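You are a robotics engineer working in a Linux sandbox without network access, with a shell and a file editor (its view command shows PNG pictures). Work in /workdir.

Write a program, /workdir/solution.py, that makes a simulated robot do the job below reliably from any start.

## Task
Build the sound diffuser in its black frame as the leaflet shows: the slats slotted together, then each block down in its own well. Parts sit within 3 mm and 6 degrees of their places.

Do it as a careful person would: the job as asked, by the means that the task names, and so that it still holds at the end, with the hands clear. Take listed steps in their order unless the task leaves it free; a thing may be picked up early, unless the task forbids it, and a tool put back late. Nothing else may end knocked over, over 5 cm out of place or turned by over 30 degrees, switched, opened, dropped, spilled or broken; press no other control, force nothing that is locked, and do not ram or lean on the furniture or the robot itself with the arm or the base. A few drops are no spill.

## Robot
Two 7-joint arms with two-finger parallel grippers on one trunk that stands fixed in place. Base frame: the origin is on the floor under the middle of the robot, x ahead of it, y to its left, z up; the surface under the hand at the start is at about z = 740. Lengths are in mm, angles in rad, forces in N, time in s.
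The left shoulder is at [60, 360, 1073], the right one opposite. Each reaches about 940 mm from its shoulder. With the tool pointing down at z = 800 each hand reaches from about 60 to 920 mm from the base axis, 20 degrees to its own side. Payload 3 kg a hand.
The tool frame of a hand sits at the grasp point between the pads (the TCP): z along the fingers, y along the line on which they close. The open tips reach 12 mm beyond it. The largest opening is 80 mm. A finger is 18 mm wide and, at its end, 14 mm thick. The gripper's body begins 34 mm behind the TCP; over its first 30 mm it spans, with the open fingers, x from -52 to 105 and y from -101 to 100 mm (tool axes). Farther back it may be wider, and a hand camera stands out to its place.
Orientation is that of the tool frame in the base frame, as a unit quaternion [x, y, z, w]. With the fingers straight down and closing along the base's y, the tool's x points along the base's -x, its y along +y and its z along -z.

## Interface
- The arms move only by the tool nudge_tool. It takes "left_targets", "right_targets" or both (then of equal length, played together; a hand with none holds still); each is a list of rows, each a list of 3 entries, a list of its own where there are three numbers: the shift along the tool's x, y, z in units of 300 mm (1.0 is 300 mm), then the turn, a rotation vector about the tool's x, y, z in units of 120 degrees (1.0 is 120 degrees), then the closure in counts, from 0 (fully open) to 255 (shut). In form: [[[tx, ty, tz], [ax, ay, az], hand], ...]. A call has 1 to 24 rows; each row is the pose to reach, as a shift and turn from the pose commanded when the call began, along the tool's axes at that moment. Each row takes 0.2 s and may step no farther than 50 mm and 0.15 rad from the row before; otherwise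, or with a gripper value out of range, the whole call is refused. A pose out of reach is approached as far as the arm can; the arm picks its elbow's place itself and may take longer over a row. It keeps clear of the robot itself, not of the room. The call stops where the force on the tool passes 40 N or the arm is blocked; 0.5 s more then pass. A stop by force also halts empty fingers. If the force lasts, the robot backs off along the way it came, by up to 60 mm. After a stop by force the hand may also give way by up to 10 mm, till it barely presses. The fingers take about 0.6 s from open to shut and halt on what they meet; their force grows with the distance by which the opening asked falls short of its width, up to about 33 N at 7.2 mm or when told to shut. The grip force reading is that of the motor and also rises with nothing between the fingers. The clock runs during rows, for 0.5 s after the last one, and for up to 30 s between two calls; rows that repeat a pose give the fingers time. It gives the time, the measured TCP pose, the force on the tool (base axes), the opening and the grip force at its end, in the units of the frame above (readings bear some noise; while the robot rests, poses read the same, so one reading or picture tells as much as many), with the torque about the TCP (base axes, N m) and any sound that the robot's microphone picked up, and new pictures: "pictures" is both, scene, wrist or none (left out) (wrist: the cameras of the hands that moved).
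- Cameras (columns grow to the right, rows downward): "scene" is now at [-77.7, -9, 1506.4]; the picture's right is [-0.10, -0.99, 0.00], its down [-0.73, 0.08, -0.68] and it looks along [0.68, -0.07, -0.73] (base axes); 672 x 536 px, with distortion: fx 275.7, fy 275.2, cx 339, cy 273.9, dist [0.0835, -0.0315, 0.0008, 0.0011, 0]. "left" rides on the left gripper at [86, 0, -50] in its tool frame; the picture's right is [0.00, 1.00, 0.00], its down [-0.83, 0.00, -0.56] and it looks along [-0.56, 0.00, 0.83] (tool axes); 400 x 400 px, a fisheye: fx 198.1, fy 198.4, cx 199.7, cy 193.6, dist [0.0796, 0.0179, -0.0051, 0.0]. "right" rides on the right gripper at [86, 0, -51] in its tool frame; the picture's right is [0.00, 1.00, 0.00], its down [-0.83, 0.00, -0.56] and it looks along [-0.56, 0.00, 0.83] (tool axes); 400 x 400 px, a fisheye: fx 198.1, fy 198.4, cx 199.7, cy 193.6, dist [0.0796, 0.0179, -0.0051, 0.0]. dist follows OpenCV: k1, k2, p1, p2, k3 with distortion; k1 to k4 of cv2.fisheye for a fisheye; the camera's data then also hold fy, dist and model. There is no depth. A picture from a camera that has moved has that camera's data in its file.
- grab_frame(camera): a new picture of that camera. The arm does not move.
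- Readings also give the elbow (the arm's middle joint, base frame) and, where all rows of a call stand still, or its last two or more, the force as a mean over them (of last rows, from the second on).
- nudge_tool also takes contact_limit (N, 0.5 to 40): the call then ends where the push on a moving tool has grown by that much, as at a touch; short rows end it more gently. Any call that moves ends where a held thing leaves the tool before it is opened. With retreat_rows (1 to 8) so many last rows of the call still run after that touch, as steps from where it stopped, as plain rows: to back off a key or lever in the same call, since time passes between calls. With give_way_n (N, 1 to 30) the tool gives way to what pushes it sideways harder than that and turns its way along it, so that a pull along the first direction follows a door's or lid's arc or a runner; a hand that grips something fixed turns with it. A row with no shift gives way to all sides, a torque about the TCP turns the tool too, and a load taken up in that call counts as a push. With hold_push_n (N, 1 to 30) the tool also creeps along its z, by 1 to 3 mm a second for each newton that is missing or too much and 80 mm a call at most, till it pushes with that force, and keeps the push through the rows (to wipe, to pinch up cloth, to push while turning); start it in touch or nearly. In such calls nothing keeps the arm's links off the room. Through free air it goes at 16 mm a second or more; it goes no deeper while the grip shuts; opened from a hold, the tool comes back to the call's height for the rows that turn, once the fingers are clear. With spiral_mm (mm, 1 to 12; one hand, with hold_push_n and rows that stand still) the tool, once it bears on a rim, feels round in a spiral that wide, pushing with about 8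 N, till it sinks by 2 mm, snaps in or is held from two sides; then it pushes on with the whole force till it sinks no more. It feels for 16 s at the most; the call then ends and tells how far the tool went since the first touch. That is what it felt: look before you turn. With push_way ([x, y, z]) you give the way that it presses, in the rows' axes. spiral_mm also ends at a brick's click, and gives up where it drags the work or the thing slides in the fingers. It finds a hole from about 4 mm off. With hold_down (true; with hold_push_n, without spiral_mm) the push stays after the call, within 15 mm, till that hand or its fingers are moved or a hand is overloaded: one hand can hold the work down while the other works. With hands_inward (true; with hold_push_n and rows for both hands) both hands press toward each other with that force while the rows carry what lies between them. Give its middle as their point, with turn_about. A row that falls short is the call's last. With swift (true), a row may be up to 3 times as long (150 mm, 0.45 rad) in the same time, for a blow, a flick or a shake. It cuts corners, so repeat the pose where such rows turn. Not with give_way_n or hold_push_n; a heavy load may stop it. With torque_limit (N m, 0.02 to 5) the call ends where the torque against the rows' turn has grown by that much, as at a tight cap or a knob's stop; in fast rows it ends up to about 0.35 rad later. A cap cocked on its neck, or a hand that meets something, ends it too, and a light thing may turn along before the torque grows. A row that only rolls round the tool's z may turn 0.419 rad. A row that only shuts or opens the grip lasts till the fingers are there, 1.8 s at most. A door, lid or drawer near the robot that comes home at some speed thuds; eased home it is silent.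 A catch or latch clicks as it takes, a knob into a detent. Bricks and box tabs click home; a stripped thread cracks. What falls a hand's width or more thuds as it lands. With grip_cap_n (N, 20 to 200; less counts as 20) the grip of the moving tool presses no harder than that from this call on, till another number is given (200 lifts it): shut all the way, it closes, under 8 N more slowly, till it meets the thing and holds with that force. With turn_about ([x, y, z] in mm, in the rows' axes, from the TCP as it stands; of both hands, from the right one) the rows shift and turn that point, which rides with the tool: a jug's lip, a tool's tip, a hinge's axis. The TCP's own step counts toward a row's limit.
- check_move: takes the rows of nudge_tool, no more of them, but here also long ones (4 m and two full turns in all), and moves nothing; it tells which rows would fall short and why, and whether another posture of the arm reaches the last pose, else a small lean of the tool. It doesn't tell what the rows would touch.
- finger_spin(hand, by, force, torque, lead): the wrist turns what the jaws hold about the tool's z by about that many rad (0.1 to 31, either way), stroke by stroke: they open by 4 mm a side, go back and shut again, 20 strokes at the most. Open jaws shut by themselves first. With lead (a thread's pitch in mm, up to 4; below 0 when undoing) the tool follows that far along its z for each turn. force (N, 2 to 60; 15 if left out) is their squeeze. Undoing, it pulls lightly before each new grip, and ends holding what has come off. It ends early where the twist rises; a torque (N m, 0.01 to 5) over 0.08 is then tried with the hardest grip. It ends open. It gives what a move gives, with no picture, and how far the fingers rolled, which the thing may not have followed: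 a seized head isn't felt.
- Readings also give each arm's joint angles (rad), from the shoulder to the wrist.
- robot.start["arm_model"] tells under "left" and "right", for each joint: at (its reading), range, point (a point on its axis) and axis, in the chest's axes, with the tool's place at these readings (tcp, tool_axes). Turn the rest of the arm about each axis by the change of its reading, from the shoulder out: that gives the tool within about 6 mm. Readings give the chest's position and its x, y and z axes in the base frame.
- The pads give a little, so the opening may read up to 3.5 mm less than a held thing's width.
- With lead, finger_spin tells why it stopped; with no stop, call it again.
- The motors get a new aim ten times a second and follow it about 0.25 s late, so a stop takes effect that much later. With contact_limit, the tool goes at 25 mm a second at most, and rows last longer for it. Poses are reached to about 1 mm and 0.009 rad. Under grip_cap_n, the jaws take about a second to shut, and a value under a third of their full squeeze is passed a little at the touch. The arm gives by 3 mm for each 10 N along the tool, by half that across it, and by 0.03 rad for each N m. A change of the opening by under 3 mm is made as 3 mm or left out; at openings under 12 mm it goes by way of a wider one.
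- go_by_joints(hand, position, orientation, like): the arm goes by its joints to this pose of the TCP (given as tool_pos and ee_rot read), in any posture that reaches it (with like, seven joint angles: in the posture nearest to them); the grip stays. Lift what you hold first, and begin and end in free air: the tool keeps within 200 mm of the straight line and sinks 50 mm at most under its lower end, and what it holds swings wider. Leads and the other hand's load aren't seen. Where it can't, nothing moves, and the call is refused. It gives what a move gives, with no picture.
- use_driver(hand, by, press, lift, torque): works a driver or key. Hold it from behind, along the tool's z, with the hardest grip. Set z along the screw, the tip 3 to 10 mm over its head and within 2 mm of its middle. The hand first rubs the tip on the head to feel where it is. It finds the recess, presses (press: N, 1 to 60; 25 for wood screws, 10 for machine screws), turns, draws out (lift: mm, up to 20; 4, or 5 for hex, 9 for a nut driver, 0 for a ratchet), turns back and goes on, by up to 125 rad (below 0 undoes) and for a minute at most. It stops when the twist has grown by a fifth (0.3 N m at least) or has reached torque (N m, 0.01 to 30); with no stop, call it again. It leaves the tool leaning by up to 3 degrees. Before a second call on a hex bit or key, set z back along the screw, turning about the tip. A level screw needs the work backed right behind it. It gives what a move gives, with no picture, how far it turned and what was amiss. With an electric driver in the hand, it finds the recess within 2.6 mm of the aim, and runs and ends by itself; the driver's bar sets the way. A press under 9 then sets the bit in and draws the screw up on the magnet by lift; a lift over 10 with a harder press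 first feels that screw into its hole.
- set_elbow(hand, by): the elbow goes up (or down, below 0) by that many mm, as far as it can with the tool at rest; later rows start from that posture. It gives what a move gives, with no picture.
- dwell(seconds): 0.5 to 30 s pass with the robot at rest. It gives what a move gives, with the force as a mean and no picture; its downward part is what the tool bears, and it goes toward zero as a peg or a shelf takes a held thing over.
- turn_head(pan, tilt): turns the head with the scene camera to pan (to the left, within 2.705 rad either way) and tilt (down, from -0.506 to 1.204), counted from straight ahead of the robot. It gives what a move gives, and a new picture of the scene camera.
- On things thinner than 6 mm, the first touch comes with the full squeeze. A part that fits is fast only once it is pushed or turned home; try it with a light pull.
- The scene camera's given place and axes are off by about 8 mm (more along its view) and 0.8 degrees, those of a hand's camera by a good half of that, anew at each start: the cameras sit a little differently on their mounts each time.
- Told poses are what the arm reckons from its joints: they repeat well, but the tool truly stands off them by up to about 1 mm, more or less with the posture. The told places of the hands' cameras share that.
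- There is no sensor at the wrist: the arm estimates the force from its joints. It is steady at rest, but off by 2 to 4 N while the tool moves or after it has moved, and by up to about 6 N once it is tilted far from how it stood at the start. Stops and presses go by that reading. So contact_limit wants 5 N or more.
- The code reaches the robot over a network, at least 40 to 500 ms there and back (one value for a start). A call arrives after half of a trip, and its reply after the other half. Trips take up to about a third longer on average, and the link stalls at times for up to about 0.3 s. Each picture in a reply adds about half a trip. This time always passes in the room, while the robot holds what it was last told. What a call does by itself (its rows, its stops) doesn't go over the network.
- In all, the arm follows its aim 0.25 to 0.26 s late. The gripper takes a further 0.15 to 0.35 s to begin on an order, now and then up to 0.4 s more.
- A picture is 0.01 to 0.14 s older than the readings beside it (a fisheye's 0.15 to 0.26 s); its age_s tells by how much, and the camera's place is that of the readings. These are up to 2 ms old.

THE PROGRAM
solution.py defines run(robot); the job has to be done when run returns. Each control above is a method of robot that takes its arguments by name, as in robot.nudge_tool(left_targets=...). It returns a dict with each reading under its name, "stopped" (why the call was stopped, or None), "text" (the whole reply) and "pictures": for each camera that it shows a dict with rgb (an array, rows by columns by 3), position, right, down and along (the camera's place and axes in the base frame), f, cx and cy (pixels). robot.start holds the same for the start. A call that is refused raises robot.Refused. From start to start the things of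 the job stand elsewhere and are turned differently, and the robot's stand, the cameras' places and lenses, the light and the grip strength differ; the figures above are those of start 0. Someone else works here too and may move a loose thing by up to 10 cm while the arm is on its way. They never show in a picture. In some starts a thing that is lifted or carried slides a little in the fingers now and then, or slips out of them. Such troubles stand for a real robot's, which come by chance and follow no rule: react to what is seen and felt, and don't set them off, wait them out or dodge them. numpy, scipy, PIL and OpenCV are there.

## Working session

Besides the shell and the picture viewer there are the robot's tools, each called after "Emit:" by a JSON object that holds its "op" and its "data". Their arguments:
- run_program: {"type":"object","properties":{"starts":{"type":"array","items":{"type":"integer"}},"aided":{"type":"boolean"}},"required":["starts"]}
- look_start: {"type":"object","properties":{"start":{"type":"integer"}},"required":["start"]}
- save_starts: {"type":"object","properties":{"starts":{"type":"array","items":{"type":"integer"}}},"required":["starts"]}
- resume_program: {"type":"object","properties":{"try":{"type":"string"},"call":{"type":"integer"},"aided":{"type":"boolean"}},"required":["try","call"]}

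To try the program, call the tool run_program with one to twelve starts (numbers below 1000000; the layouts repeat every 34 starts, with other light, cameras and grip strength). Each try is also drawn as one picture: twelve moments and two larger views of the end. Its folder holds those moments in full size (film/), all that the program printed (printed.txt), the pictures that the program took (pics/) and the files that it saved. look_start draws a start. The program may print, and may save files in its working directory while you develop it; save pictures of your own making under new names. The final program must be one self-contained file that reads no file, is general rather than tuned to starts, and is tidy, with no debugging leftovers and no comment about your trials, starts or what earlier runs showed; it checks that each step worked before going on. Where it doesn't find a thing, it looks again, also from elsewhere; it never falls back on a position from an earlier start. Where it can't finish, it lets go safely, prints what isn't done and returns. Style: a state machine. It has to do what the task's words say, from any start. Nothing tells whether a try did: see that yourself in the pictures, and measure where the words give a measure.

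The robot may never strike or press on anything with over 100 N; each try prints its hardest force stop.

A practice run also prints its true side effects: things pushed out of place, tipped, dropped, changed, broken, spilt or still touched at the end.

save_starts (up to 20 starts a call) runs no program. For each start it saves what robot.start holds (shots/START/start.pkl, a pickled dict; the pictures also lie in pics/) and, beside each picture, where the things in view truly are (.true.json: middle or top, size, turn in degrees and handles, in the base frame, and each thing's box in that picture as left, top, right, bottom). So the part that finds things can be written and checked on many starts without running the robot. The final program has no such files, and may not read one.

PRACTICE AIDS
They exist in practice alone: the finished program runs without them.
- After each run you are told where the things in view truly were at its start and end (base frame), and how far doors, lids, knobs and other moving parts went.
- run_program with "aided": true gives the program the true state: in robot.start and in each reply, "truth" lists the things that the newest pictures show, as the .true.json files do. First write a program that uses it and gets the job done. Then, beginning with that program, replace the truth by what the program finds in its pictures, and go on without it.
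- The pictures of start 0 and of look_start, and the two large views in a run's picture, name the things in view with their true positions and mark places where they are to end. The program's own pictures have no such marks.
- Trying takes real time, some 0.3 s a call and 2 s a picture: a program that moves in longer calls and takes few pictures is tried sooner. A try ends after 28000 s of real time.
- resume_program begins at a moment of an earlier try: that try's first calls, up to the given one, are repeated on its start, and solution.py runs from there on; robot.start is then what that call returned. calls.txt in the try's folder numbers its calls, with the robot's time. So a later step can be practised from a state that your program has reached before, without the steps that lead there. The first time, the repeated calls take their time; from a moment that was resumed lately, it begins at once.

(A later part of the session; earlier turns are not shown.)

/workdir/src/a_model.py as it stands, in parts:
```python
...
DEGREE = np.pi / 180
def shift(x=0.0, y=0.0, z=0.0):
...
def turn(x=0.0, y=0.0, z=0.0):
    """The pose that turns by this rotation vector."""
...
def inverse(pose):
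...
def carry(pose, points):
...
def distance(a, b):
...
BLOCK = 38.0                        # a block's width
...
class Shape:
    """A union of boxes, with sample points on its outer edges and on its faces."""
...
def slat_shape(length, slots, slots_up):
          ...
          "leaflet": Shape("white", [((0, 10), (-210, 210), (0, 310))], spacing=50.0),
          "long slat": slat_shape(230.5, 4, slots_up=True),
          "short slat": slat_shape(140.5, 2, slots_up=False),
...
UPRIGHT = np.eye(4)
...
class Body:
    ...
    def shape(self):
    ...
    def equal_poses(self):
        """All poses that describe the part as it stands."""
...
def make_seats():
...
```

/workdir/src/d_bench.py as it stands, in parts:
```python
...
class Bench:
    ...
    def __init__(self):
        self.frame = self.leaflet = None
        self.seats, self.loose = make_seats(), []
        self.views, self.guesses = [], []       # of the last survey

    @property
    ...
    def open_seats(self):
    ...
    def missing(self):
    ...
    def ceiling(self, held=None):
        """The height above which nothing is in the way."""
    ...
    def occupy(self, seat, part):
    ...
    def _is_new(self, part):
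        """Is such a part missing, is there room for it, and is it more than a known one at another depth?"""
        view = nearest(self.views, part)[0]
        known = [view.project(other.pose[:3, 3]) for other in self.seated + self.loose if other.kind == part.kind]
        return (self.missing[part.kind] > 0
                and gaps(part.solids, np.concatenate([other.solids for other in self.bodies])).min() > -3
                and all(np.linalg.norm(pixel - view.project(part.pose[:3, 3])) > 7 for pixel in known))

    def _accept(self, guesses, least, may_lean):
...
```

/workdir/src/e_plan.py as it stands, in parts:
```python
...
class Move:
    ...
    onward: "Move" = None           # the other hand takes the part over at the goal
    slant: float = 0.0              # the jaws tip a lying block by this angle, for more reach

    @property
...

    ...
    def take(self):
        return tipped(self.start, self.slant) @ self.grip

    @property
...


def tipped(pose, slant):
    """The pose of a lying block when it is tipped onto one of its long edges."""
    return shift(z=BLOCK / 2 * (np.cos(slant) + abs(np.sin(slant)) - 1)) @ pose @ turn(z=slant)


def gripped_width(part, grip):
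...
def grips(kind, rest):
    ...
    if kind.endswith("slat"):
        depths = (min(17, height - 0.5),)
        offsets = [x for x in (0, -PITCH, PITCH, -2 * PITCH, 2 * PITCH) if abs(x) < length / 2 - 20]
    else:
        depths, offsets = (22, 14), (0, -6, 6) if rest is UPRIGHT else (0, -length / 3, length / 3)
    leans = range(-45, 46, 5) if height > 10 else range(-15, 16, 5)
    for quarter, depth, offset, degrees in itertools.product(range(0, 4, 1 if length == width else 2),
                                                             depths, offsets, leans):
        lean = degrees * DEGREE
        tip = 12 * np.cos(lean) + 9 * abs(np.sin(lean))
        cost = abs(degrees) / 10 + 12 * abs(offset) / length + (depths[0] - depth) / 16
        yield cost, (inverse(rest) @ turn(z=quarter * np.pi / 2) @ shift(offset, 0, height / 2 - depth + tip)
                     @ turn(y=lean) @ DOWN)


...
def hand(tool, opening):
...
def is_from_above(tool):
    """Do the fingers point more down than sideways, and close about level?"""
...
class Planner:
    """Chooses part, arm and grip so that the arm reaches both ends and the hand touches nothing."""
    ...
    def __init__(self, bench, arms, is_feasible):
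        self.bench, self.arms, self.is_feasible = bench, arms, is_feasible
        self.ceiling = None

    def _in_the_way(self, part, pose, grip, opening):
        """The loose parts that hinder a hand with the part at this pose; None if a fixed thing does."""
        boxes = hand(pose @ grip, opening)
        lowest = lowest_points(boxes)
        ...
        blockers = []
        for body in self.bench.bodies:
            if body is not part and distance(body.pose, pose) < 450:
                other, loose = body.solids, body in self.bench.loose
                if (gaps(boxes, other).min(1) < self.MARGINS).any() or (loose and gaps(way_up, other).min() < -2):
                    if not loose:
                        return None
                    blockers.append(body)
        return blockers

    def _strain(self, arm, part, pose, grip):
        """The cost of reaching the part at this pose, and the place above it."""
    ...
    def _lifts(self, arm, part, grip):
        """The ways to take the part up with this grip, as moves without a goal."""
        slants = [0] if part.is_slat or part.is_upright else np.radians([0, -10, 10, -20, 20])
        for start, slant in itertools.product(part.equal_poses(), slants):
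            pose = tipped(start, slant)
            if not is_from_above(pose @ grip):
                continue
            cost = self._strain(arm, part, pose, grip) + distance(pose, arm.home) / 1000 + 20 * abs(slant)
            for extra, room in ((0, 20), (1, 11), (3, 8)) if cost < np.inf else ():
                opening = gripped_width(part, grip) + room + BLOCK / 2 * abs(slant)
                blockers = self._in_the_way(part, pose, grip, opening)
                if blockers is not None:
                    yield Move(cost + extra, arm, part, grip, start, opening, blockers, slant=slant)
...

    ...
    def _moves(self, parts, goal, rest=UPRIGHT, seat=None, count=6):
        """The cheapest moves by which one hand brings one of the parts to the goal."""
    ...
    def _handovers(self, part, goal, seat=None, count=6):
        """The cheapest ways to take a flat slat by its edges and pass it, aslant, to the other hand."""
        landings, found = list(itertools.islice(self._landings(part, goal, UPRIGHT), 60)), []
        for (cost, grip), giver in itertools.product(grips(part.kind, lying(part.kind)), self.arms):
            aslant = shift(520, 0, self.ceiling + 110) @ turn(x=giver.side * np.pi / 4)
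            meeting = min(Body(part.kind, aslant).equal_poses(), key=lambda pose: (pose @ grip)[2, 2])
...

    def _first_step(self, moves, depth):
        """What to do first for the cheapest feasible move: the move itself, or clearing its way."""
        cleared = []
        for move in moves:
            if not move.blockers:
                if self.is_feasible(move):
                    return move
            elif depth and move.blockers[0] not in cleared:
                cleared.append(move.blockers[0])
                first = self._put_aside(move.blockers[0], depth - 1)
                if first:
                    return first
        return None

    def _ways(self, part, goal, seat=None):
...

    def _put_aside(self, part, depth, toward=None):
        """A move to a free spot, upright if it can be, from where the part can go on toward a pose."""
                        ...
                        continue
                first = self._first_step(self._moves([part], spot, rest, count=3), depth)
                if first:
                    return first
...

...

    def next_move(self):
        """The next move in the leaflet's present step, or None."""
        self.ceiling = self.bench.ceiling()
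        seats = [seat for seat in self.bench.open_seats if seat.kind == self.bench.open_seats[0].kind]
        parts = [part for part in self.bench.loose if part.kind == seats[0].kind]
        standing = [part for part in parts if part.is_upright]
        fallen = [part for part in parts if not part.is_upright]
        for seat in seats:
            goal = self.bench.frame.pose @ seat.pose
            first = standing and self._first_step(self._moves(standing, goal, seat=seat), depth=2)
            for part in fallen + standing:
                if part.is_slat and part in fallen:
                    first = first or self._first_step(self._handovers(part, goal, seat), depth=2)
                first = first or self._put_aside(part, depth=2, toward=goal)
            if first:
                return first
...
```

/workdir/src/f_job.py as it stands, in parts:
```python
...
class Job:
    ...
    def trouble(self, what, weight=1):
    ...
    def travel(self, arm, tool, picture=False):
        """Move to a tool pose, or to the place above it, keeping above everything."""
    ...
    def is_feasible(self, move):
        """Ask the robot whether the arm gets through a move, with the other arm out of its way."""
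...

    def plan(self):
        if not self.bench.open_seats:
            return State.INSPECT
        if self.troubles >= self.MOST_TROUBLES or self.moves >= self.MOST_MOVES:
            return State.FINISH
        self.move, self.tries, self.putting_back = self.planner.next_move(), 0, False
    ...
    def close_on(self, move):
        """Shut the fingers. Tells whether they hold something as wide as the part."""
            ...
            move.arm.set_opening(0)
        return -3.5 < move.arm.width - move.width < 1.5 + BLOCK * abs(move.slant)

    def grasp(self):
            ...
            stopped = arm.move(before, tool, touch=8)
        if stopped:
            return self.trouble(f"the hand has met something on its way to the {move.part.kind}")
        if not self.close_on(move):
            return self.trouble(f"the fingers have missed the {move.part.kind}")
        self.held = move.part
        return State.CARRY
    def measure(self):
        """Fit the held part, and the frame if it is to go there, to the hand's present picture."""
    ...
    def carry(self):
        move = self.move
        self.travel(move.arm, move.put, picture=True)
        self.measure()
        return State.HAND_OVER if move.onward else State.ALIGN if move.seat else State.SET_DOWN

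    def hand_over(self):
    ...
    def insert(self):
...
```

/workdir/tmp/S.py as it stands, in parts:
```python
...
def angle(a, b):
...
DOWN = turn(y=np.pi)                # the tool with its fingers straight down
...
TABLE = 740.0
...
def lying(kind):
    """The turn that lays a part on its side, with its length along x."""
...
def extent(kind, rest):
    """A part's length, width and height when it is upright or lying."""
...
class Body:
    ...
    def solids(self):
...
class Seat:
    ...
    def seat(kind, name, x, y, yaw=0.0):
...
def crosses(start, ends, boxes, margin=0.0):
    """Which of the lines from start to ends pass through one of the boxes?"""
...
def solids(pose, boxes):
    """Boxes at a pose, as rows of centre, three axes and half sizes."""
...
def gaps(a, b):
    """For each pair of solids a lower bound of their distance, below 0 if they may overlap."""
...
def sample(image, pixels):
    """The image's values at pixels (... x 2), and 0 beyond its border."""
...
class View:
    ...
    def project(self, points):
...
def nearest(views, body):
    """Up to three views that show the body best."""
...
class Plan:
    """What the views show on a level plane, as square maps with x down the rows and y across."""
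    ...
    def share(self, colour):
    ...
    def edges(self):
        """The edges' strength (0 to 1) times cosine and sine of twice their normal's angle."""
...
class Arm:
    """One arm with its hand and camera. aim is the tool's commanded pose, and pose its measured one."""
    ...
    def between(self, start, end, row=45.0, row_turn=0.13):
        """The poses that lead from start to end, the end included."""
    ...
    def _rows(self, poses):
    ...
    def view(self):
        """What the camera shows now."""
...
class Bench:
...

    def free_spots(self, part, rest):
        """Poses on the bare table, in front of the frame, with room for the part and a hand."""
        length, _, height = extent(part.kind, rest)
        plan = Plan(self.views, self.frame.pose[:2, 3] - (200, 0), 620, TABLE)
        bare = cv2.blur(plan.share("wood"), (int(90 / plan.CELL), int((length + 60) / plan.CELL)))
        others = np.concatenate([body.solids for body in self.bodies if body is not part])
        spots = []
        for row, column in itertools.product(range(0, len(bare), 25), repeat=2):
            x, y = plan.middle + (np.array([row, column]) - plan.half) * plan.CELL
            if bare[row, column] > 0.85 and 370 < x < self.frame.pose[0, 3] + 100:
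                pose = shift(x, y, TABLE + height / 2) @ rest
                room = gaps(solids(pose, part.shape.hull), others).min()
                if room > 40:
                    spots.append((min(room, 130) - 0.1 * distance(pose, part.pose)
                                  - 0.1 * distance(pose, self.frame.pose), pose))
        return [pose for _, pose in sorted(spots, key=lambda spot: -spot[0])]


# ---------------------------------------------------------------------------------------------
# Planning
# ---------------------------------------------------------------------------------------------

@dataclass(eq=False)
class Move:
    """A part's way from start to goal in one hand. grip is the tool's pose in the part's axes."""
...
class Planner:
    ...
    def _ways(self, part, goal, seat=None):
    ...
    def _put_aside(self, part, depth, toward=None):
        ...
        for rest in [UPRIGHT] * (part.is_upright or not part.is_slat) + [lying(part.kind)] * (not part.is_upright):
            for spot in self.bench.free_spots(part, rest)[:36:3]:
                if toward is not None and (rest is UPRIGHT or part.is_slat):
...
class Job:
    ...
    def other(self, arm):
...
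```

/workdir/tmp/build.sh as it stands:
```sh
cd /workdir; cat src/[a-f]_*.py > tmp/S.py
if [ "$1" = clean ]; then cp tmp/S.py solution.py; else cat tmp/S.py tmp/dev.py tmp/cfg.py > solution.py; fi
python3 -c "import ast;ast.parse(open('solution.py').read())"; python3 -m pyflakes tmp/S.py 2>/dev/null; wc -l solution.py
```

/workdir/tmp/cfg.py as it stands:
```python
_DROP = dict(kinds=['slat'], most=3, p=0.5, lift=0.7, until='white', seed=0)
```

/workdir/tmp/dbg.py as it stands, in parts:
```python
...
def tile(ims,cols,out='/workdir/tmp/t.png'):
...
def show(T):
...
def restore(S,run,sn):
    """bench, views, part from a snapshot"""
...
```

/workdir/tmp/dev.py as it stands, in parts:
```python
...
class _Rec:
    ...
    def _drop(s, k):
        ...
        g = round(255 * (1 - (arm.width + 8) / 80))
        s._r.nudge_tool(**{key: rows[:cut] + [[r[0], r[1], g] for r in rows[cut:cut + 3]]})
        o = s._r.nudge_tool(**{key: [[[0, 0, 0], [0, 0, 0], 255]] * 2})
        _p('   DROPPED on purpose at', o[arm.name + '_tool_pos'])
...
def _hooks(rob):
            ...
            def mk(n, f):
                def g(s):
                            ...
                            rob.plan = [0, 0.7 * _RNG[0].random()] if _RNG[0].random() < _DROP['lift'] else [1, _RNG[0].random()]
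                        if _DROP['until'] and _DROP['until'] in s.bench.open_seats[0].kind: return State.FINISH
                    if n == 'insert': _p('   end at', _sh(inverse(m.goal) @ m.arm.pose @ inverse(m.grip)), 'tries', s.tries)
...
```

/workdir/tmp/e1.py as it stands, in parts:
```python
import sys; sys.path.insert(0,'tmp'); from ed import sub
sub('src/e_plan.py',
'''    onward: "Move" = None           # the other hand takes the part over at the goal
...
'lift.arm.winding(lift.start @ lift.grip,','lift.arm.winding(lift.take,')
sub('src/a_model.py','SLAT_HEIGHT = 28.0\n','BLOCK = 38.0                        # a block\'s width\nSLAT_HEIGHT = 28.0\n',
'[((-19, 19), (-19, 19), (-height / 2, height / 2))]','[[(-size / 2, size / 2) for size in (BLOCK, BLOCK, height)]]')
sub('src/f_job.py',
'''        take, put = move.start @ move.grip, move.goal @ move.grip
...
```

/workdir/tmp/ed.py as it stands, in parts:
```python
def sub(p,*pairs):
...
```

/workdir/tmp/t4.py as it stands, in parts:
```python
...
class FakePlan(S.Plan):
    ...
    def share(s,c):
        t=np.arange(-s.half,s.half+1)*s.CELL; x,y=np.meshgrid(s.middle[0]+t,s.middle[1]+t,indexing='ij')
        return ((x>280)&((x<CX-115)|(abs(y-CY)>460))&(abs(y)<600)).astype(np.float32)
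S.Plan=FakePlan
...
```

View /workdir/tmp/t.png

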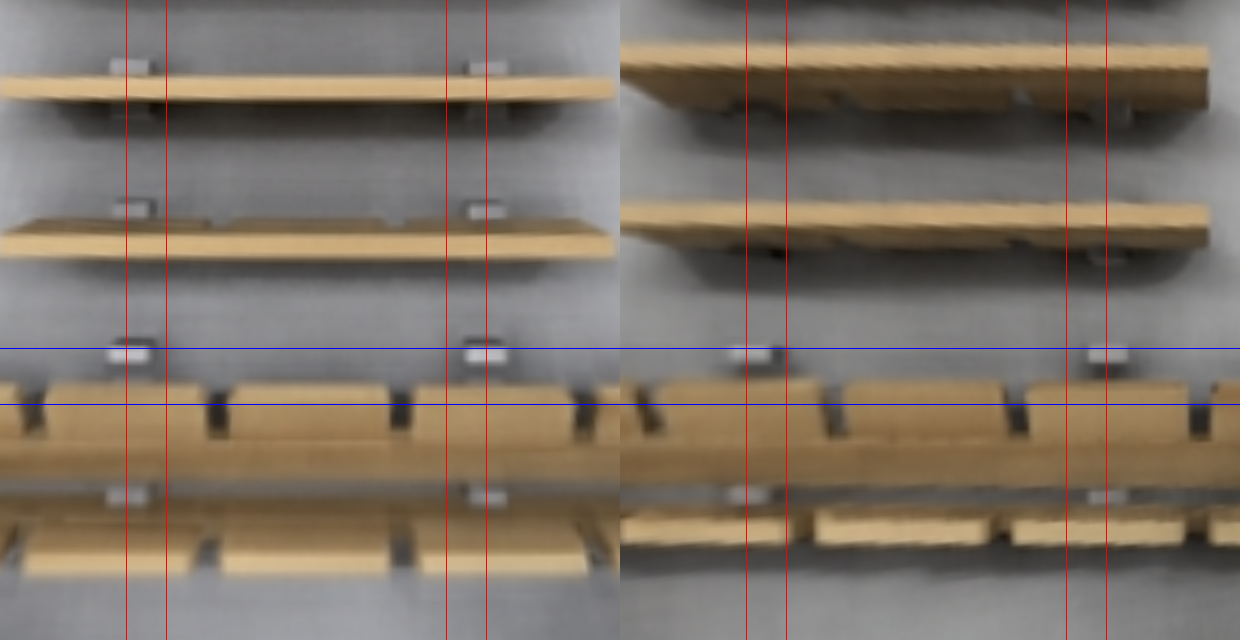

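```bash
cd /workdir && cp -r src tmp/src_ctx5 && python3 - <<'E'
import sys; sys.path.insert(0,'tmp')
from ed import sub
sub('src/a_model.py',
'''          "long slat": slat_shape(230.5''','''          "holder": Shape("grey", [(lugs, (-7, 7), (-14, -4)) for lugs in ((-50, -40), (40, 50))]),
          "long slat": slat_shape(230.5''')
sub('src/d_bench.py',
'''        self.seats, self.loose = make_seats(), []
''','''        self.seats, self.loose = make_seats(), []
        self.holders = []                       # the lugs between which the slats stand at first
''')
sub('src/e_plan.py',
'''    slant: float = 0.0              # the jaws tip a lying block by this angle, for more reach
''','''    slant: float = 0.0              # the jaws meet the part askew, rolled by this angle
''',
'''        return tipped(self.start, self.slant) @ self.grip
''','''        return rolled(self.part, self.start, self.slant) @ self.grip
''',
'''def tipped(pose, slant):
    """The pose of a lying block when it is tipped onto one of its long edges."""
    return shift(z=BLOCK / 2 * (np.cos(slant) + abs(np.sin(slant)) - 1)) @ pose @ turn(z=slant)
''','''def rolled(part, pose, slant):
    """The part's pose after it has rolled about its length on whatever it rests on."""
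    after = pose @ (turn(x=slant) if part.is_slat else turn(z=slant))
    lowest = [carry(one, part.shape.corners)[:, 2].min() for one in (pose, after)]
    return shift(z=lowest[0] - lowest[1]) @ after


def slants(part, pose):
    """A lying block may be taken askew, for more reach, and a leaning slat with level jaws."""
    if not part.is_slat:
        return [0] if part.is_upright else np.radians([0, -10, 10, -20, 20])
    lean = (np.arctan2(pose[2, 1], pose[2, 2]) + np.pi / 4) % (np.pi / 2) - np.pi / 4
    return [0, -lean] if abs(lean) > 2 * DEGREE else [0]
''',
'''        depths = (min(17, height - 0.5),)
''','''        depths = (15, 9) if rest is UPRIGHT else (height - 0.5,)
''',
'''        cost = abs(degrees) / 10 + 12 * abs(offset) / length + (depths[0] - depth) / 16
''','''        cost = abs(degrees) / 10 + 12 * abs(offset) / length + (depths[0] - depth) * (0.8 if width < 10 else 0.06)
''',
'''        self.ceiling = None

''','''        self.ceiling = None
        self.failed = []                                # tool poses at which a grasp has gone wrong
        self.staying = set()                            # loose parts that the present search may not move

''',
'''        for body in self.bench.bodies:
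            if body is not part''','''        for body in self.bench.bodies + self.bench.holders:
            if body is not part''',
'''                    if not loose:
                        return None
''','''                    if not loose or body in self.staying:
                        return None
''',
'''        slants = [0] if part.is_slat or part.is_upright else np.radians([0, -10, 10, -20, 20])
        for start, slant in itertools.product(part.equal_poses(), slants):
            pose = tipped(start, slant)
            if not is_from_above(pose @ grip):
                continue
            cost = self._strain(arm, part, pose, grip) + distance(pose, arm.home) / 1000 + 20 * abs(slant)
            for extra, room in ((0, 20), (1, 11), (3, 8)) if cost < np.inf else ():
                opening = gripped_width(part, grip) + room + BLOCK / 2 * abs(slant)
''','''        for start, slant in [(start, slant) for start in part.equal_poses() for slant in slants(part, start)]:
            pose = rolled(part, start, slant)
            if not is_from_above(pose @ grip):
                continue
            cost = self._strain(arm, part, pose, grip) + distance(pose, arm.home) / 1000 + 20 * abs(slant)
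            cost += 5 * sum(distance(pose @ grip, tool) < 5 for tool in self.failed)
            for extra, room in ((0, 20), (1, 11), (3, 8)) if cost < np.inf else ():
                opening = gripped_width(part, inverse(start) @ pose @ grip) + room
''',
'''        """The cheapest ways to take a flat slat by its edges and pass it, aslant, to the other hand."""
''','''        """The cheapest ways to take a flat slat by its edges and pass it, aslant, to the other hand."""
        if abs(slants(part, part.pose)[-1]) > 10 * DEGREE:
            return []                       # it would stay askew in the jaws
''',
'''    def _first_step(self, moves, depth):
        """What to do first for the cheapest feasible move: the move itself, or clearing its way."""
        cleared = []
        for move in moves:
            if not move.blockers:
                if self.is_feasible(move):
                    return move
            elif depth and move.blockers[0] not in cleared:
                cleared.append(move.blockers[0])
                first = self._put_aside(move.blockers[0], depth - 1)
                if first:
                    return first
        return None
''','''    def _first_step(self, search, *arguments):
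        """What to do first for the cheapest feasible move of a search: the move, or clearing its way."""
        for move in search(*arguments):
            if move.blockers:
                self.staying |= {move.part, move.blockers[0]}
                return self._put_aside(move.blockers[0]) or self._first_step(search, *arguments)
            if self.is_feasible(move):
                return move
        return None
''',
'''    def _put_aside(self, part, depth, toward=None):''','''    def _put_aside(self, part, toward=None):''',
'''                first = self._first_step(self._moves([part], spot, rest, count=3), depth)
''','''                first = self._first_step(self._moves, [part], spot, rest)
''',
'''        self.ceiling = self.bench.ceiling()
        seats''','''        self.ceiling, self.staying = self.bench.ceiling(), set()
        seats''',
'''            first = standing and self._first_step(self._moves(standing, goal, seat=seat), depth=2)
''','''            first = standing and self._first_step(self._moves, standing, goal, UPRIGHT, seat)
''',
'''                    first = first or self._first_step(self._handovers(part, goal, seat), depth=2)
                first = first or self._put_aside(part, depth=2, toward=goal)
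''','''                    first = first or self._first_step(self._handovers, part, goal, seat)
                first = first or self._put_aside(part, toward=goal)
''')
sub('src/f_job.py',
'''    def plan(self):
        if not self.bench.open_seats:
''','''    def plan(self):
        if self.moves == 0:
            self.bench.holders = [Body("holder", part.pose) for part in self.bench.loose if part.is_slat]
        if not self.bench.open_seats:
''',
'''        return -3.5 < move.arm.width - move.width < 1.5 + BLOCK * abs(move.slant)
''','''        if move.part.is_slat:
            return (3 if move.slant else move.width - 3.5) < move.arm.width < move.width + 1.5
        return -3.5 < move.arm.width - move.width < 1.5 + BLOCK * abs(move.slant)
''',
'''        if stopped:
            return self.trouble(f"the hand has met something on its way to the {move.part.kind}")
        if not self.close_on(move):
            return self.trouble(f"the fingers have missed the {move.part.kind}")
''','''        if stopped or not self.close_on(move):
            self.planner.failed.append(tool)
            return self.trouble(f"the fingers have {'met something near' if stopped else 'missed'} the {move.part.kind}")
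''',
'''        self.travel(move.arm, move.put, picture=True)
        self.measure()
''','''        self.travel(move.arm, move.put, picture=True)
        if move.seat or move.onward or not self.held.is_slat:
            self.measure()
''')
E
sh tmp/build.sh
cat > tmp/t16.py <<'E'
# offline: slats fallen in the tray (2-D settling), can the planner finish the slats?
import sys; sys.path.insert(0,'/workdir/tmp')
src=open('/workdir/tmp/t4.py').read().split('for n in map')[0]; exec(src)
def settle(x,th,stand,own):
    """cross-section poses: returns x,z,theta"""
    boxes=[(c+a,c+b,8.5) for c in own for a,b in((-7,-2.9),(2.9,7))]+[(c-2.5,c+2.5,28) for c in stand]
    u=np.linspace(-14,14,57); P=np.array([(s,t) for s in(-2.5,2.5) for t in u]+[(s,t) for t in(-14,14) for s in np.linspace(-2.5,2.5,6)])
    def z(x,th):
        px=x+P[:,0]*np.cos(th)+P[:,1]*np.sin(th); pz=-P[:,0]*np.sin(th)+P[:,1]*np.cos(th); h=np.zeros(len(px))
        for a,b,t in boxes: h[(px>a)&(px<b)]=t
        return (h-pz).max()
    cur=z(x,th)
    for i in range(3000):
        dx,dt=rng.normal(0,.3),rng.normal(0,.02); n=z(x+dx,th+dt)
        if n<cur-FR*abs(dx)*0.5: x,th,cur=x+dx,th+dt,n
    return x,cur,th
seed=int(sys.argv[1]); rng=np.random.default_rng(seed)
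for trial in range(int(sys.argv[2])):
    n=int(rng.integers(34)); r,b,CX,CY,k=world(n); arms=[S.Arm(r,'left'),S.Arm(r,'right')]; P=S.Planner(b,arms,lambda m:True); out=[]; t=time.time()
    b.holders=[S.Body('holder',p.pose) for p in b.loose if p.is_slat]; own=[h.pose[0,3] for h in b.holders]
    at=int(rng.choice([0,0,0,1,2,2,3,4])); count=0; FR=rng.uniform(0.1,.8); desc=''
    while b.open_seats[0].kind.endswith('slat') and len(out)<20:
        m=P.next_move()
        if not m: out.append('STUCK'); break
        if m.seat and count==at and not desc:
            p=m.part; stand=[q.pose[0,3] for q in b.loose if q.is_slat and q is not p]
            while True:
                x,z,th=settle(p.pose[0,3]+rng.uniform(-18,18),rng.uniform(-1.4,1.4),stand,own)
                if abs(th)>.1 and abs(th)<2.3: break
            desc=f'{p.kind[0]}{at} dx{x-p.pose[0,3]:.0f} z{z:.0f} th{np.degrees(th):.0f}'
            p.pose=S.shift(x,p.pose[1,3]+rng.normal(0,2),744+z)@S.turn(y=th)@S.turn(z=np.pi/2); out=['!']; continue
        count+=m.seat is not None
        g=m.grip; off=abs(g[0,3])
        out.append(f"{m.arm.name[0].upper()}{m.part.kind[:2]}{'' if m.seat else 'H' if m.onward else 'P' if getattr(m,'pushes',0) else '>'}"+(f"o{off:.0f}" if off>1 else '')+(f"s{np.degrees(m.slant):.0f}" if m.slant else '')+(f"w{m.opening:.0f}" if m.opening not in(25,58,48) else '')+('^' if m.part.is_slat and g[2,3]>15 else ''))
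        if m.onward: m=m.onward
        if m.seat: b.occupy(m.seat,m.part)
        else: m.part.pose=m.goal
    print(n,(int(CX),int(CY)),desc,f'{time.time()-t:.0f}s',' '.join(out),flush=True)
E
(timeout 560 python3 tmp/t16.py 1 22 > tmp/o1.txt 2>&1 &  timeout 560 python3 tmp/t16.py 2 22 > tmp/o2.txt 2>&1; wait); cat tmp/o1.txt tmp/o2.txt
```

```text
1773 solution.py
16 (610, -90) s2 dx-14 z8 th66 6s ! Lsh Lsh Lsh Lsh>s24 LshHo45
7 (660, -140) s2 dx19 z11 th-90 4s ! Lsh Lsh Rsh^ LshHo45
14 (660, -90) s3 dx-4 z11 th-90 4s ! Lsh Lshw16 LshHo45
11 (610, 10) l0 dx-14 z8 th-113 8s ! Llo Lsh>w13 Llo>s-23 LloHo45 Lsh Lsh Lsh Lsh
2 (660, 10) s4 dx-21 z8 th-67 7s ! Lsh Lsh>s23 LshHo45
17 (660, -90) s4 dx-15 z8 th67 5s ! Lsh Lsh>s23 LshHo45
28 (610, 10) s4 dx-21 z8 th-67 7s ! Lsh Lsh>s23 LshHo45
27 (710, -140) s3 dx15 z8 th-67 6s ! Lsh Lshw13 Lsh>s23 LshHo45
10 (710, -90) s3 dx-15 z8 th67 6s ! Lsh Lsh Lsh>s23 LshHo45
0 (610, -40) l0 dx-15 z8 th67 7s ! Llo Lsh>w13 STUCK
16 (610, -90) s3 dx-12 z9 th63 5s ! Lsh Lsh Lsh>s27w47 LshHo45
6 (660, -40) l0 dx-5 z11 th90 6s ! Llow16 Lbr> LloHo90 Lsh Lsh Lsh Lsh
18 (610, -90) s4 dx-17 z11 th90 3s ! Lsh LshHo45
26 (660, -40) s3 dx15 z8 th-67 5s ! Lsh Lshw13 Lsh>s23 LshHo45
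18 (610, -90) s2 dx15 z8 th113 7s ! Lsh Lsh Lshw13 Lsh>s-23 LshHo45
26 (660, -40) s3 dx15 z8 th113 6s ! Lsh Lshw13 Lsh>s-23 LshHo45
25 (660, -40) s3 dx-15 z8 th-113 6s ! Lsh Lsh Lsh>s-23 LshHo45
19 (660, -40) l0 dx3 z11 th90 5s ! Llo^ LloHw39 Lsh Lsh Lsh Lsh
24 (610, -40) l0 dx4 z19 th17 5s ! Llow16^ Llo Lsh Lsh Lsh Lsh
10 (710, -90) l1 dx-14 z8 th66 5s ! Llo>s24 LloHo45 Lsh Lsh Lsh Lsh
12 (610, -140) s2 dx-22 z3 th90 6s ! Lsh Lsh Lsh Lsh> LshHo45
24 (610, -40) s3 dx-15 z8 th67 7s ! Lsh Lsh Lsh>s23 LshHo45
28 (610, 10) l0 dx15 z8 th-67 6s ! Llow13 Llo>s23 LloHo45 Lsh Lsh Lsh Lsh
10 (710, -90) l0 dx-4 z11 th-90 7s ! Llow16 Lbr> LloHo90 Lsh Lsh Lsh Lsh
15 (660, 10) s4 dx15 z8 th-67 7s ! Lshw13 Lsh>s23 LshHo45
21 (610, -40) l0 dx1 z11 th90 7s ! Llo^ Lbr> LloHo90 Lsh Lsh Lsh Lsh
13 (610, 10) l0 dx20 z9 th58 6s ! Llo^ Llo>s32w46 LloHo45 Lsh Lsh Lsh Lsh
12 (610, -140) l0 dx20 z9 th58 5s ! Llo^ Llo>s32w46 LloHo45 Lsh Lsh Lsh Rsh
22 (610, -40) s4 dx-14 z8 th67 7s ! Lsh Lsh>s23 LshHo45
16 (610, -90) l0 dx14 z8 th-66 5s ! Llow13 Llo>s24w39 LloH Lsh Lsh Lsh Lsh
5 (610, 60) l0 dx-14 z8 th65 12s ! Llo Lsh>w13 STUCK
32 (610, 10) s4 dx-15 z8 th-113 6s ! Lsh Lsh>s-23 LshHo45
33 (610, 10) s4 dx15 z8 th113 6s ! Lshw13 Lsh>s-23 LshHo45
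20 (710, -90) l1 dx13 z8 th115 4s ! Llo>s-25w47 LloHo45 Lsh Lsh Lsh Lsh
33 (610, 10) l0 dx15 z8 th113 5s ! Llow13 Llo>s-23 LloH Lsh Lsh Lsh Lsh
33 (610, 10) s3 dx5 z11 th-90 5s ! Lsh Lsh^ LshHo45
16 (610, -90) s4 dx20 z9 th58 6s ! Lsh^ Lsh>s32w46 LshHo45
1 (610, -140) l1 dx16 z8 th112 5s ! Llo>s-22 LloH Lsh Lsh Lsh Rsh
25 (660, -40) l1 dx-14 z8 th66 5s ! Llo>s24 LloH Lsh Lsh Lsh Lsh
8 (710, -40) s3 dx-9 z16 th-53 6s ! Lsh Lsh Lsh>s37w45 LshHo45
17 (660, -90) l1 dx-5 z19 th-23 4s ! Llos23w36 Lsh Lsh Lsh Lsh
4 (610, -40) l0 dx15 z8 th-67 5s ! Llow13 Llo>s23 LloH Lsh Lsh Lsh Lsh
9 (610, -40) s4 dx-15 z8 th67 7s ! Lsh Lsh>s23 LshHo45
19 (660, -40) l0 dx-12 z9 th63 6s ! Llo Lsh>w13 Llo>s27w47 LloH Lsh Lsh Lsh Lsh
```

```bash
cd /workdir && cat > tmp/t17.py <<'E'
import sys; sys.path.insert(0,'/workdir/tmp')
src=open('/workdir/tmp/t4.py').read().split('for n in map')[0]; exec(src)
n=0; r,b,CX,CY,k=world(n); arms=[S.Arm(r,'left'),S.Arm(r,'right')]; P=S.Planner(b,arms,lambda m:True)
b.holders=[S.Body('holder',p.pose) for p in b.loose if p.is_slat]
done=False
for i in range(8):
    m=P.next_move()
    if not m: break
    print(m.part.kind,show(m.start),'->',show(m.goal),m.seat and m.seat.name)
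    if m.seat and not done:
        done=True; p=m.part; p.pose=S.shift(p.pose[0,3]-15,p.pose[1,3],752)@S.turn(y=np.radians(67))@S.turn(z=np.pi/2); continue
    if m.seat: b.occupy(m.seat,m.part)
    else: m.part.pose=m.goal
print([(q.kind,q.pose[:2,3]) for q in P.staying]); P.staying=set()
goal=b.frame.pose@b.open_seats[0].pose
for spot in b.free_spots(p,S.lying(p.kind))[:36:3]:
    before,p.pose=p.pose,spot; f=P._ways(p,goal); p.pose=before
    ms=P._moves([p],spot,S.lying(p.kind))
    print(spot[:2,3],f and (round(f[0].cost,1),[q.kind for q in f[0].blockers]), ms and (round(ms[0].cost,1),[q.kind for q in ms[0].blockers]))
E
python3 tmp/t17.py
```

```text
brown block [789.  255.  796.5] [0. 0. 0.] -> [390.8  60.8 792.5] [0. 0. 0.] None
long slat [684. 255. 758.] [ 0.  0. 90.] -> [632.5 -40.  772. ] [ 0.  0. 90.] long slat, row 1
long slat [720. 255. 758.] [ 0.  0. 90.] -> [632.5 -40.  772. ] [ 0.  0. 90.] long slat, row 1
short slat [648. 255. 758.] [  0.   0. -90.] -> [630.8 500.8 754. ] [0. 0. 0.] None
[]
[ 510.8 -539.2] (np.float64(5.8), []) []
[ 430.8 -539.2] (np.float64(5.8), []) []
[ 550.8 -539.2] (np.float64(5.8), []) []
[ 430.8 -499.2] (np.float64(5.8), []) []
[ 670.8 -539.2] (np.float64(5.9), []) []
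```

```bash
cd /workdir && python3 - <<'E'
import sys; sys.path.insert(0,'tmp')
from ed import sub
s=open('src/d_bench.py').read()
i=s.index('    def free_spots')
s=s[:i]+'''    def free_spots(self, part, rest):
        """Poses on the bare table with room for the part and a hand, the best first and well apart."""
        length, width, height = extent(part.kind, rest)
        plan = Plan(self.views, self.frame.pose[:2, 3] - (200, 0), 620, TABLE)
        wood, window = plan.share("wood"), (int(90 / plan.CELL), int((length + 60) / plan.CELL))
        others = np.concatenate([body.solids for body in self.bodies if body is not part])
        spots, chosen = [], []
        for yaw in (0,) if length == width else (0, np.pi / 2):
            bare = cv2.blur(wood, window[::-1] if yaw else window)
            for row, column in itertools.product(range(0, len(bare), 25), repeat=2):
                x, y = plan.middle + (np.array([row, column]) - plan.half) * plan.CELL
                if bare[row, column] > 0.85 and 370 < x < self.frame.pose[0, 3] + 100:
                    pose = shift(x, y, TABLE + height / 2) @ turn(z=yaw) @ rest
                    room = gaps(solids(pose, part.shape.hull), others).min()
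                    if room > 40:
                        spots.append((min(room, 130) - 0.1 * distance(pose, part.pose)
                                      - 0.1 * distance(pose, self.frame.pose), pose))
        for _, pose in sorted(spots, key=lambda spot: -spot[0]):
            if all(distance(pose, other) + 100 * angle(pose, other) > 70 for other in chosen):
                chosen.append(pose)
        return chosen


'''
open('src/d_bench.py','w').write(s)
sub('src/e_plan.py','free_spots(part, rest)[:36:3]','free_spots(part, rest)[:15]')
E
sh tmp/build.sh; rm -f tmp/t.png; cat > tmp/t18.py <<'E'
import sys; sys.path.insert(0,'/workdir/tmp')
from dbg import *
import S
ims=[]
for run in sys.argv[1:]:
    run='runs/'+run
    sn=[s for s in snaps(run) if s['what']=='parts'][-1]; b,V,_=restore(S,run,sn); b.views=V
    pl=S.Plan(V,b.frame.pose[:2,3]-(200,0),620,740)
    im=sum(S.sample(v.rgb,p)*w[...,None] for v,p,w in zip(V,pl.pixels,pl.weights))/pl.total[...,None]
    im=im.clip(0,255).astype(np.uint8)[:,:,::-1].copy(); im[pl.share('wood')>.85,0]=0
    p=[q for q in b.loose if q.kind=='long slat']; p=p[0] if p else S.Body('long slat',b.frame.pose@S.shift(70,295,18))
    for i,sp in enumerate(b.free_spots(p,S.lying(p.kind))[:15]):
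        e=[tuple((((S.carry(sp,[[s*115,0,0]])[0,:2]-pl.middle)/pl.CELL+pl.half)[::-1]).astype(int)) for s in(-1,1)]
        cv2.line(im,e[0],e[1],(255,0,0),1); cv2.putText(im,str(i),((e[0][0]+e[1][0])//2,(e[0][1]+e[1][1])//2),0,.4,(0,0,255))
    ims.append(im[150:]); print(b.frame.pose[:2,3])
tile(ims,2)
E
python3 tmp/t18.py 014_start57 014_start35
```

```text
1778 solution.py
[710.41  11.33]
[ 609.44 -140.49]
```

View /workdir/tmp/t.png

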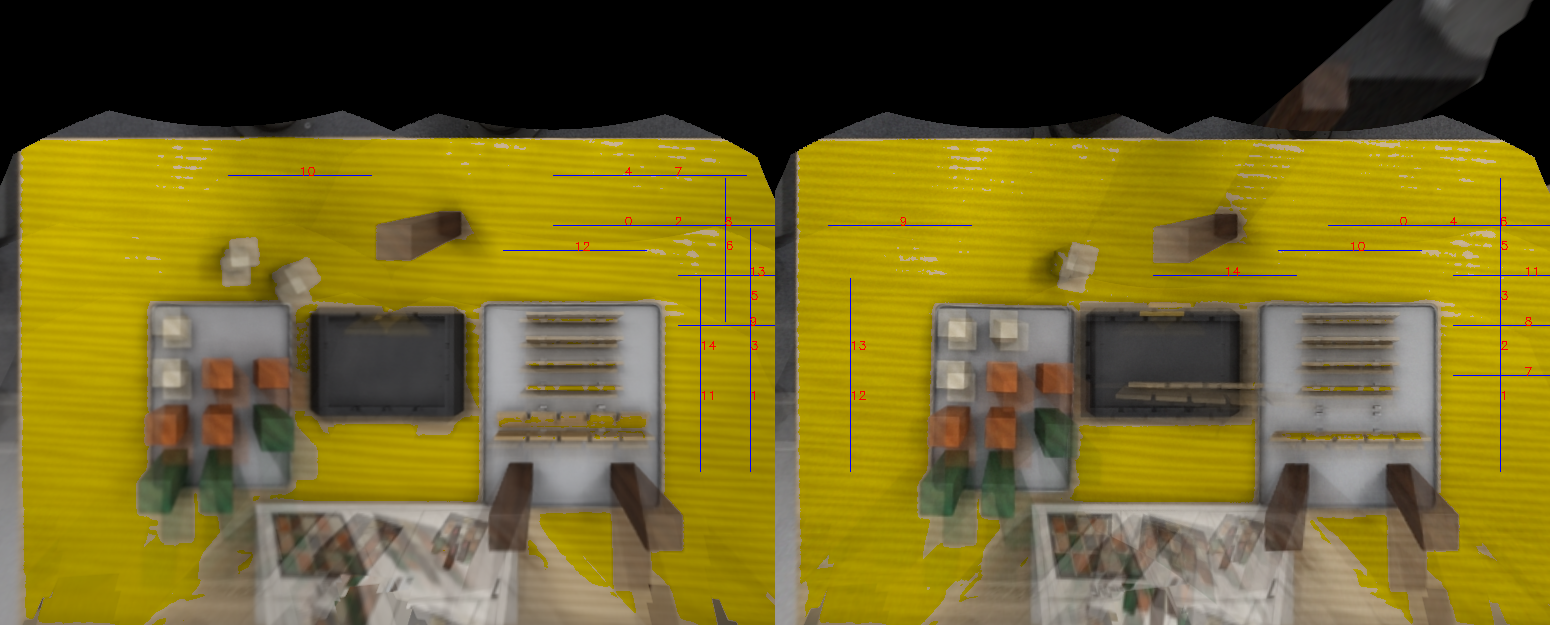

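```bash
cd /workdir && python3 - <<'E'
import sys; sys.path.insert(0,'tmp')
from ed import sub
sub('src/d_bench.py','bare = cv2.blur(wood, window[::-1] if yaw else window)','bare = cv2.blur(wood, window[::-1] if yaw else window, borderType=cv2.BORDER_CONSTANT)')
sub('tmp/t4.py','((x>280)&((x<CX-115)|(abs(y-CY)>460))&(abs(y)<600))','((x>CX-370)&((x<CX-115)|(abs(y-CY)>460))&(y-CY>-580))')
sub('tmp/t16.py','FR=rng.uniform(0.1,.8)','FR=rng.uniform(0.3,3)','rng.uniform(-18,18),rng.uniform(-1.4,1.4)','rng.uniform(-28,28),rng.uniform(-1.5,1.5)')
E
sh tmp/build.sh; (timeout 560 python3 tmp/t16.py 3 50 > tmp/o1.txt 2>&1 &  timeout 560 python3 tmp/t16.py 4 50 > tmp/o2.txt 2>&1; wait); cat tmp/o1.txt tmp/o2.txt | wc -l; cat tmp/o1.txt tmp/o2.txt | grep -v "z8 \|z9 \|z11 th-\?90" | cut -c1-110 ; grep -h STUCK tmp/o1.txt tmp/o2.txt
```

```text
1778 solution.py
100
32 (610, 10) s4 dx0 z22 th11 5s ! Lsh Lsh
23 (710, 10) l0 dx9 z15 th62 66s ! STUCK
25 (660, -40) s2 dx8 z11 th-51 6s ! Lsh Lsh Lshw16 Lsh>s39w45 LshHo45
21 (610, -40) s2 dx-21 z3 th-90 7s ! Lsh Lsh Lsh Lsh> RshHo45
18 (610, -90) l1 dx17 z7 th-69 6s ! Llo>s21 LloHo45 Lsh Lsh Lsh Lsh
6 (660, -40) l1 dx8 z16 th51 6s ! Llo>s39w45 LloHo45 Lsh Lsh Lsh Lsh
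26 (660, -40) s4 dx2 z21 th21 5s ! Lshw13 Lsh
22 (610, -40) l0 dx-3 z21 th-33 6s ! Llo Llos33w27 Lsh Lsh Lsh Lsh
6 (660, -40) s2 dx-19 z7 th71 5s ! Lsh Lsh Lsh Lsh>s19 LshHo45
28 (610, 10) l0 dx-14 z20 th-30 18s ! Llo Lbr> Lloo90s30w38 Lsh Lsh Lsh Lsh
20 (710, -90) l0 dx-2 z22 th11 4s ! Llo Llo Lsh Lsh Lsh Lsh
20 (710, -90) s2 dx-23 z3 th-90 6s ! Lsh Lsh Lsh Lsh> LshHo45
6 (660, -40) s3 dx8 z11 th-53 5s ! Lsh Lshw16 Lsh>s37w45 LshHo45
30 (610, 60) s2 dx-8 z10 th53 6s ! Lsh Lsh Lsh Lsh>s37w45 LshHo45
15 (660, 10) s2 dx-23 z3 th-90 7s ! Lsh Lsh Lsh Lsh> LshHo45
30 (610, 60) l0 dx7 z11 th-70 7s ! Llo^ Lsh> Llo>s20 LloHo45 Lsh Lsh Lsh Lsh
7 (660, -140) l0 dx20 z10 th58 6s ! Llo^ Llo>s32w46 LloHo45 Lsh Lsh Lsh Lsh
17 (660, -90) s2 dx-27 z3 th-90 5s ! Lsh Lsh Lsh Lsh> RshHo45
21 (610, -40) l1 dx19 z7 th-71 6s ! Llo>s19 LloHo45 Lsh Lsh Lsh Lsh
9 (610, -40) s4 dx-7 z11 th48 6s ! Lsh Lsh>s42w44 LshHo45
5 (610, 60) l0 dx-20 z14 th27 21s ! Llo Lbr> Lloo90^ Lsh Lsh Lsh Lsh
33 (610, 10) s2 dx-17 z7 th70 7s ! Lsh Lsh Lsh Lsh>s20 LshHo45
23 (710, 10) s3 dx-20 z19 th40 5s ! Lsh Lsh Lshs-40w42
4 (610, -40) s2 dx18 z12 th-40 74s ! Lsh Lsh STUCK
18 (610, -90) s2 dx18 z12 th-43 74s ! Lsh Lsh STUCK
33 (610, 10) l0 dx-7 z11 th-95 8s ! Llo Lsh>^ LloHw39 Lsh Lsh Lsh Lsh
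7 (660, -140) l0 dx-10 z10 th58 8s ! Llo Lsh>w16 Llo>s32w46 LloHo45 Lsh Rsh Rsh Rsh
28 (610, 10) l0 dx8 z22 th9 6s ! Llow13 Llo Lsh Lsh Lsh Lsh
15 (660, 10) l1 dx20 z7 th-72 7s ! Llo>s18 LloH Lsh Lsh Lsh Lsh
22 (610, -40) s4 dx9 z16 th53 69s ! STUCK
7 (660, -140) l0 dx20 z13 th-119 7s ! Lbr> Llo>s-29w47 Llo LloHo45 Lsh Lsh Lsh Lsh
22 (610, -40) s2 dx-25 z3 th90 6s ! Lsh Lsh Lsh Lsh> LshHo45
19 (660, -40) l1 dx16 z13 th31 5s ! Llos-31w39 Lsh Lsh Lsh Lsh
26 (660, -40) l0 dx-23 z13 th-35 5s ! Llo Llos35w40 Lsh Lsh Lsh Lsh
23 (710, 10) l0 dx9 z15 th62 66s ! STUCK
4 (610, -40) s2 dx18 z12 th-40 74s ! Lsh Lsh STUCK
18 (610, -90) s2 dx18 z12 th-43 74s ! Lsh Lsh STUCK
22 (610, -40) s4 dx9 z16 th53 69s ! STUCK
```

```bash
cd /workdir && python3 - <<'E'
import sys; sys.path.insert(0,'tmp')
from ed import sub
sub('src/d_bench.py',
'''        view = nearest(self.views, part)[0]
        known = [view.project(other.pose[:3, 3]) for other in self.seated + self.loose if other.kind == part.kind]
        return (self.missing[part.kind] > 0
                and gaps(part.solids, np.concatenate([other.solids for other in self.bodies])).min() > -3
                and all(np.linalg.norm(pixel - view.project(part.pose[:3, 3])) > 7 for pixel in known))
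''','''        eye = nearest(self.views, part)[0].pose[:3, 3]
        beyond = 2 * carry(part.pose, part.shape.corners / 2) - eye
        known = [(inverse(other.pose), other.shape.hull) for other in self.seated + self.loose
                 if other.shape.colour == part.shape.colour]
        return (self.missing[part.kind] > 0
                and gaps(part.solids, np.concatenate([other.solids for other in self.bodies])).min() > -3
                and not any(crosses(carry(back, eye), carry(back, beyond), hull, 2.0).all() for back, hull in known))
''',
'''is it more than a known one at another depth?"""''','''is it more than a known one's outline?"""''')
sub('src/e_plan.py',
'''        self.staying = set()                            # loose parts that the present search may not move
''','''        self.staying = set()                            # loose parts that the present search may not move
        self.brushed = []                               # and those that a finger may push out of its way
''',
'''    def _in_the_way(self, part, pose, grip, opening):''','''    def _in_the_way(self, part, pose, grip, opening, ignored=()):''',
'''            if body is not part and distance(body.pose, pose) < 450:''','''            if body is not part and body not in ignored and distance(body.pose, pose) < 450:''',
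'''                blockers = self._in_the_way(part, pose, grip, opening)
''','''                blockers = self._in_the_way(part, pose, grip, opening, self.brushed)
''',
'''    def next_move(self):
        """The next move in the leaflet's present step, or None."""
        self.ceiling, self.staying = self.bench.ceiling(), set()
''','''    def next_move(self):
        """The next move in the leaflet's present step, or None."""
        leaning = [part for part in self.bench.loose if part.is_slat and abs(lean(part.pose)) > 5 * DEGREE]
        return self._search([]) or (self._search(leaning) if leaning else None)

    def _search(self, brushed):
        self.ceiling, self.staying, self.brushed = self.bench.ceiling(), set(), brushed
''',
'''        if abs(slants(part, part.pose)[-1]) > 10 * DEGREE:''','''        if abs(lean(part.pose)) > 10 * DEGREE:''',
'''def slants(part, pose):''','''def lean(pose):
    """By how much a slat is rolled from standing upright or from lying flat, whichever is nearer."""
    return (np.arctan2(pose[2, 1], pose[2, 2]) + np.pi / 4) % (np.pi / 2) - np.pi / 4


def slants(part, pose):''',
'''    lean = (np.arctan2(pose[2, 1], pose[2, 2]) + np.pi / 4) % (np.pi / 2) - np.pi / 4
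    return [0, -lean] if abs(lean) > 2 * DEGREE else [0]
''','''    return [0, -lean(pose)] if abs(lean(pose)) > 2 * DEGREE else [0]
''',
'''    leans = range(-45, 46, 5) if height > 10 else range(-15, 16, 5)
''','''    tilts = range(-45, 46, 5) if height > 10 else range(-15, 16, 5)
''',
'''depths, offsets, leans):
        lean = degrees * DEGREE
        tip = 12 * np.cos(lean) + 9 * abs(np.sin(lean))
''','''depths, offsets, tilts):
        tilt = degrees * DEGREE
        tip = 12 * np.cos(tilt) + 9 * abs(np.sin(tilt))
''','@ turn(y=lean) @ DOWN','@ turn(y=tilt) @ DOWN')
sub('tmp/dev.py',
'''        s._r.nudge_tool(**{key: rows[:cut] + [[r[0], r[1], g] for r in rows[cut:cut + 3]]})
''','''        if _DROP.get('scatter') and s.lifting:
            R = _RNG[0]; part = s.job.held; low = s.job.move.grip
            T = shift(*R.uniform(-1, 1, 2) * _DROP['scatter'][0]) @ shift(z=R.uniform(*_DROP['scatter'][2])) @ arm.aim @ turn(x=R.uniform(-1, 1) * _DROP['scatter'][1] * DEGREE)
            if part.is_slat: T[1, 3] = arm.aim[1, 3] + R.normal(0, 3)
            up = shift(z=T[2, 3] - arm.aim[2, 3]) @ arm.aim
            rows = arm._rows(arm.between(arm.aim, up) + arm.between(up, T) + [T] * 3)[key]; cut = len(rows) - 2; g = 90
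            if not part.is_slat: g = 0
        s._r.nudge_tool(**{key: rows[:cut] + [[r[0], r[1], g] for r in rows[cut:cut + 3]]})
''',
'''                        if _DROP['until']''','''                        rob.lifting = bool(rob.plan and rob.plan[0] == 0)
                        if _DROP['until']''')
E
echo "_DROP = dict(kinds=['slat'], most=2, p=0.55, lift=0.9, until='white', seed=1, scatter=(14, 12, (35, 60)))" > tmp/cfg.py
sh tmp/build.sh; python3 tmp/t14.py 014_start57 52;  python3 tmp/t14.py 014_start61 118; python3 tmp/t14.py 013_start54 170;  timeout 500 python3 tmp/t4.py 0 27 7 | cut -c1-250
```

```text
1797 solution.py
[('long slat', '[819.87 306.7  757.52] [-0.03  0.02 89.99]'), ('long slat', '[798.72 307.21 751.23] [-62.75   0.03  89.77]')]
0.3733067512512207 ('left', 'long slat', '[819.86 306.7  769.26] [179.97  -4.98  89.99]', '[731.96  10.97 771.76] [-0.    0.   89.95]', np.float64(4.565558948184333), 13.0, 0, False)
[('long slat', '[771.53 153.63 755.94] [-90.     0.04  91.79]'), ('long slat', '[821.45 155.62 756.39] [-0.02 -0.01 90.14]')]
0.260606050491333 ('left', 'long slat', '[821.33 200.62 769.75] [179.98  19.99  90.14]', '[ 733.98 -139.41  771.75] [ 0.   -0.02 89.93]', np.float64(7.162987174970803), 25.0, 0, False)
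[('long slat', '[821.06 204.46 754.89] [ 0.11  0.2  90.84]'), ('long slat', '[767.93 201.28 751.35] [-120.35    0.68   90.8 ]')]
0.1769263744354248 ('left', 'long slat', '[820.42 249.51 767.65] [-179.88   15.2    90.87]', '[736.64 -88.22 771.14] [-0.01 -0.03 91.16]', np.float64(4.781115169592362), 25.0, 0, False)
0 (610, -40) 1 10s Lb>[391  61] Lly-90 Lly-90 Lsy-180 Ls Ls Ls Rwy90 Rwy90 Rw Rw Roy90 Ro Roy90 Ro Rgy180 Rgy90 Rg Lb Lb Lb
27 (710, -140) 1 12s Lb>[451   1]/25 Ll/20o45y-90 Ll/15o45y-90 Ls/5 Ls/20 Ls/-30y-180 Ls/-40y-180 Rwy90 Rw Rw Rw Ro Ro Roy90 Ro Rg Rg/15y90 Rg/30 Rb Lb/30 Lb/40
7 (660, -140) 1 11s Lb>[401 -39]/15 Ll/10y-90 Lly-90 Ls Ls Ls/15 Ls/-30y-180 Rw Rw Rw Rw Ro Ro Roy90 Ro Rg Rgy90 Rg/10 Rb Lb/10 Lb/20
```

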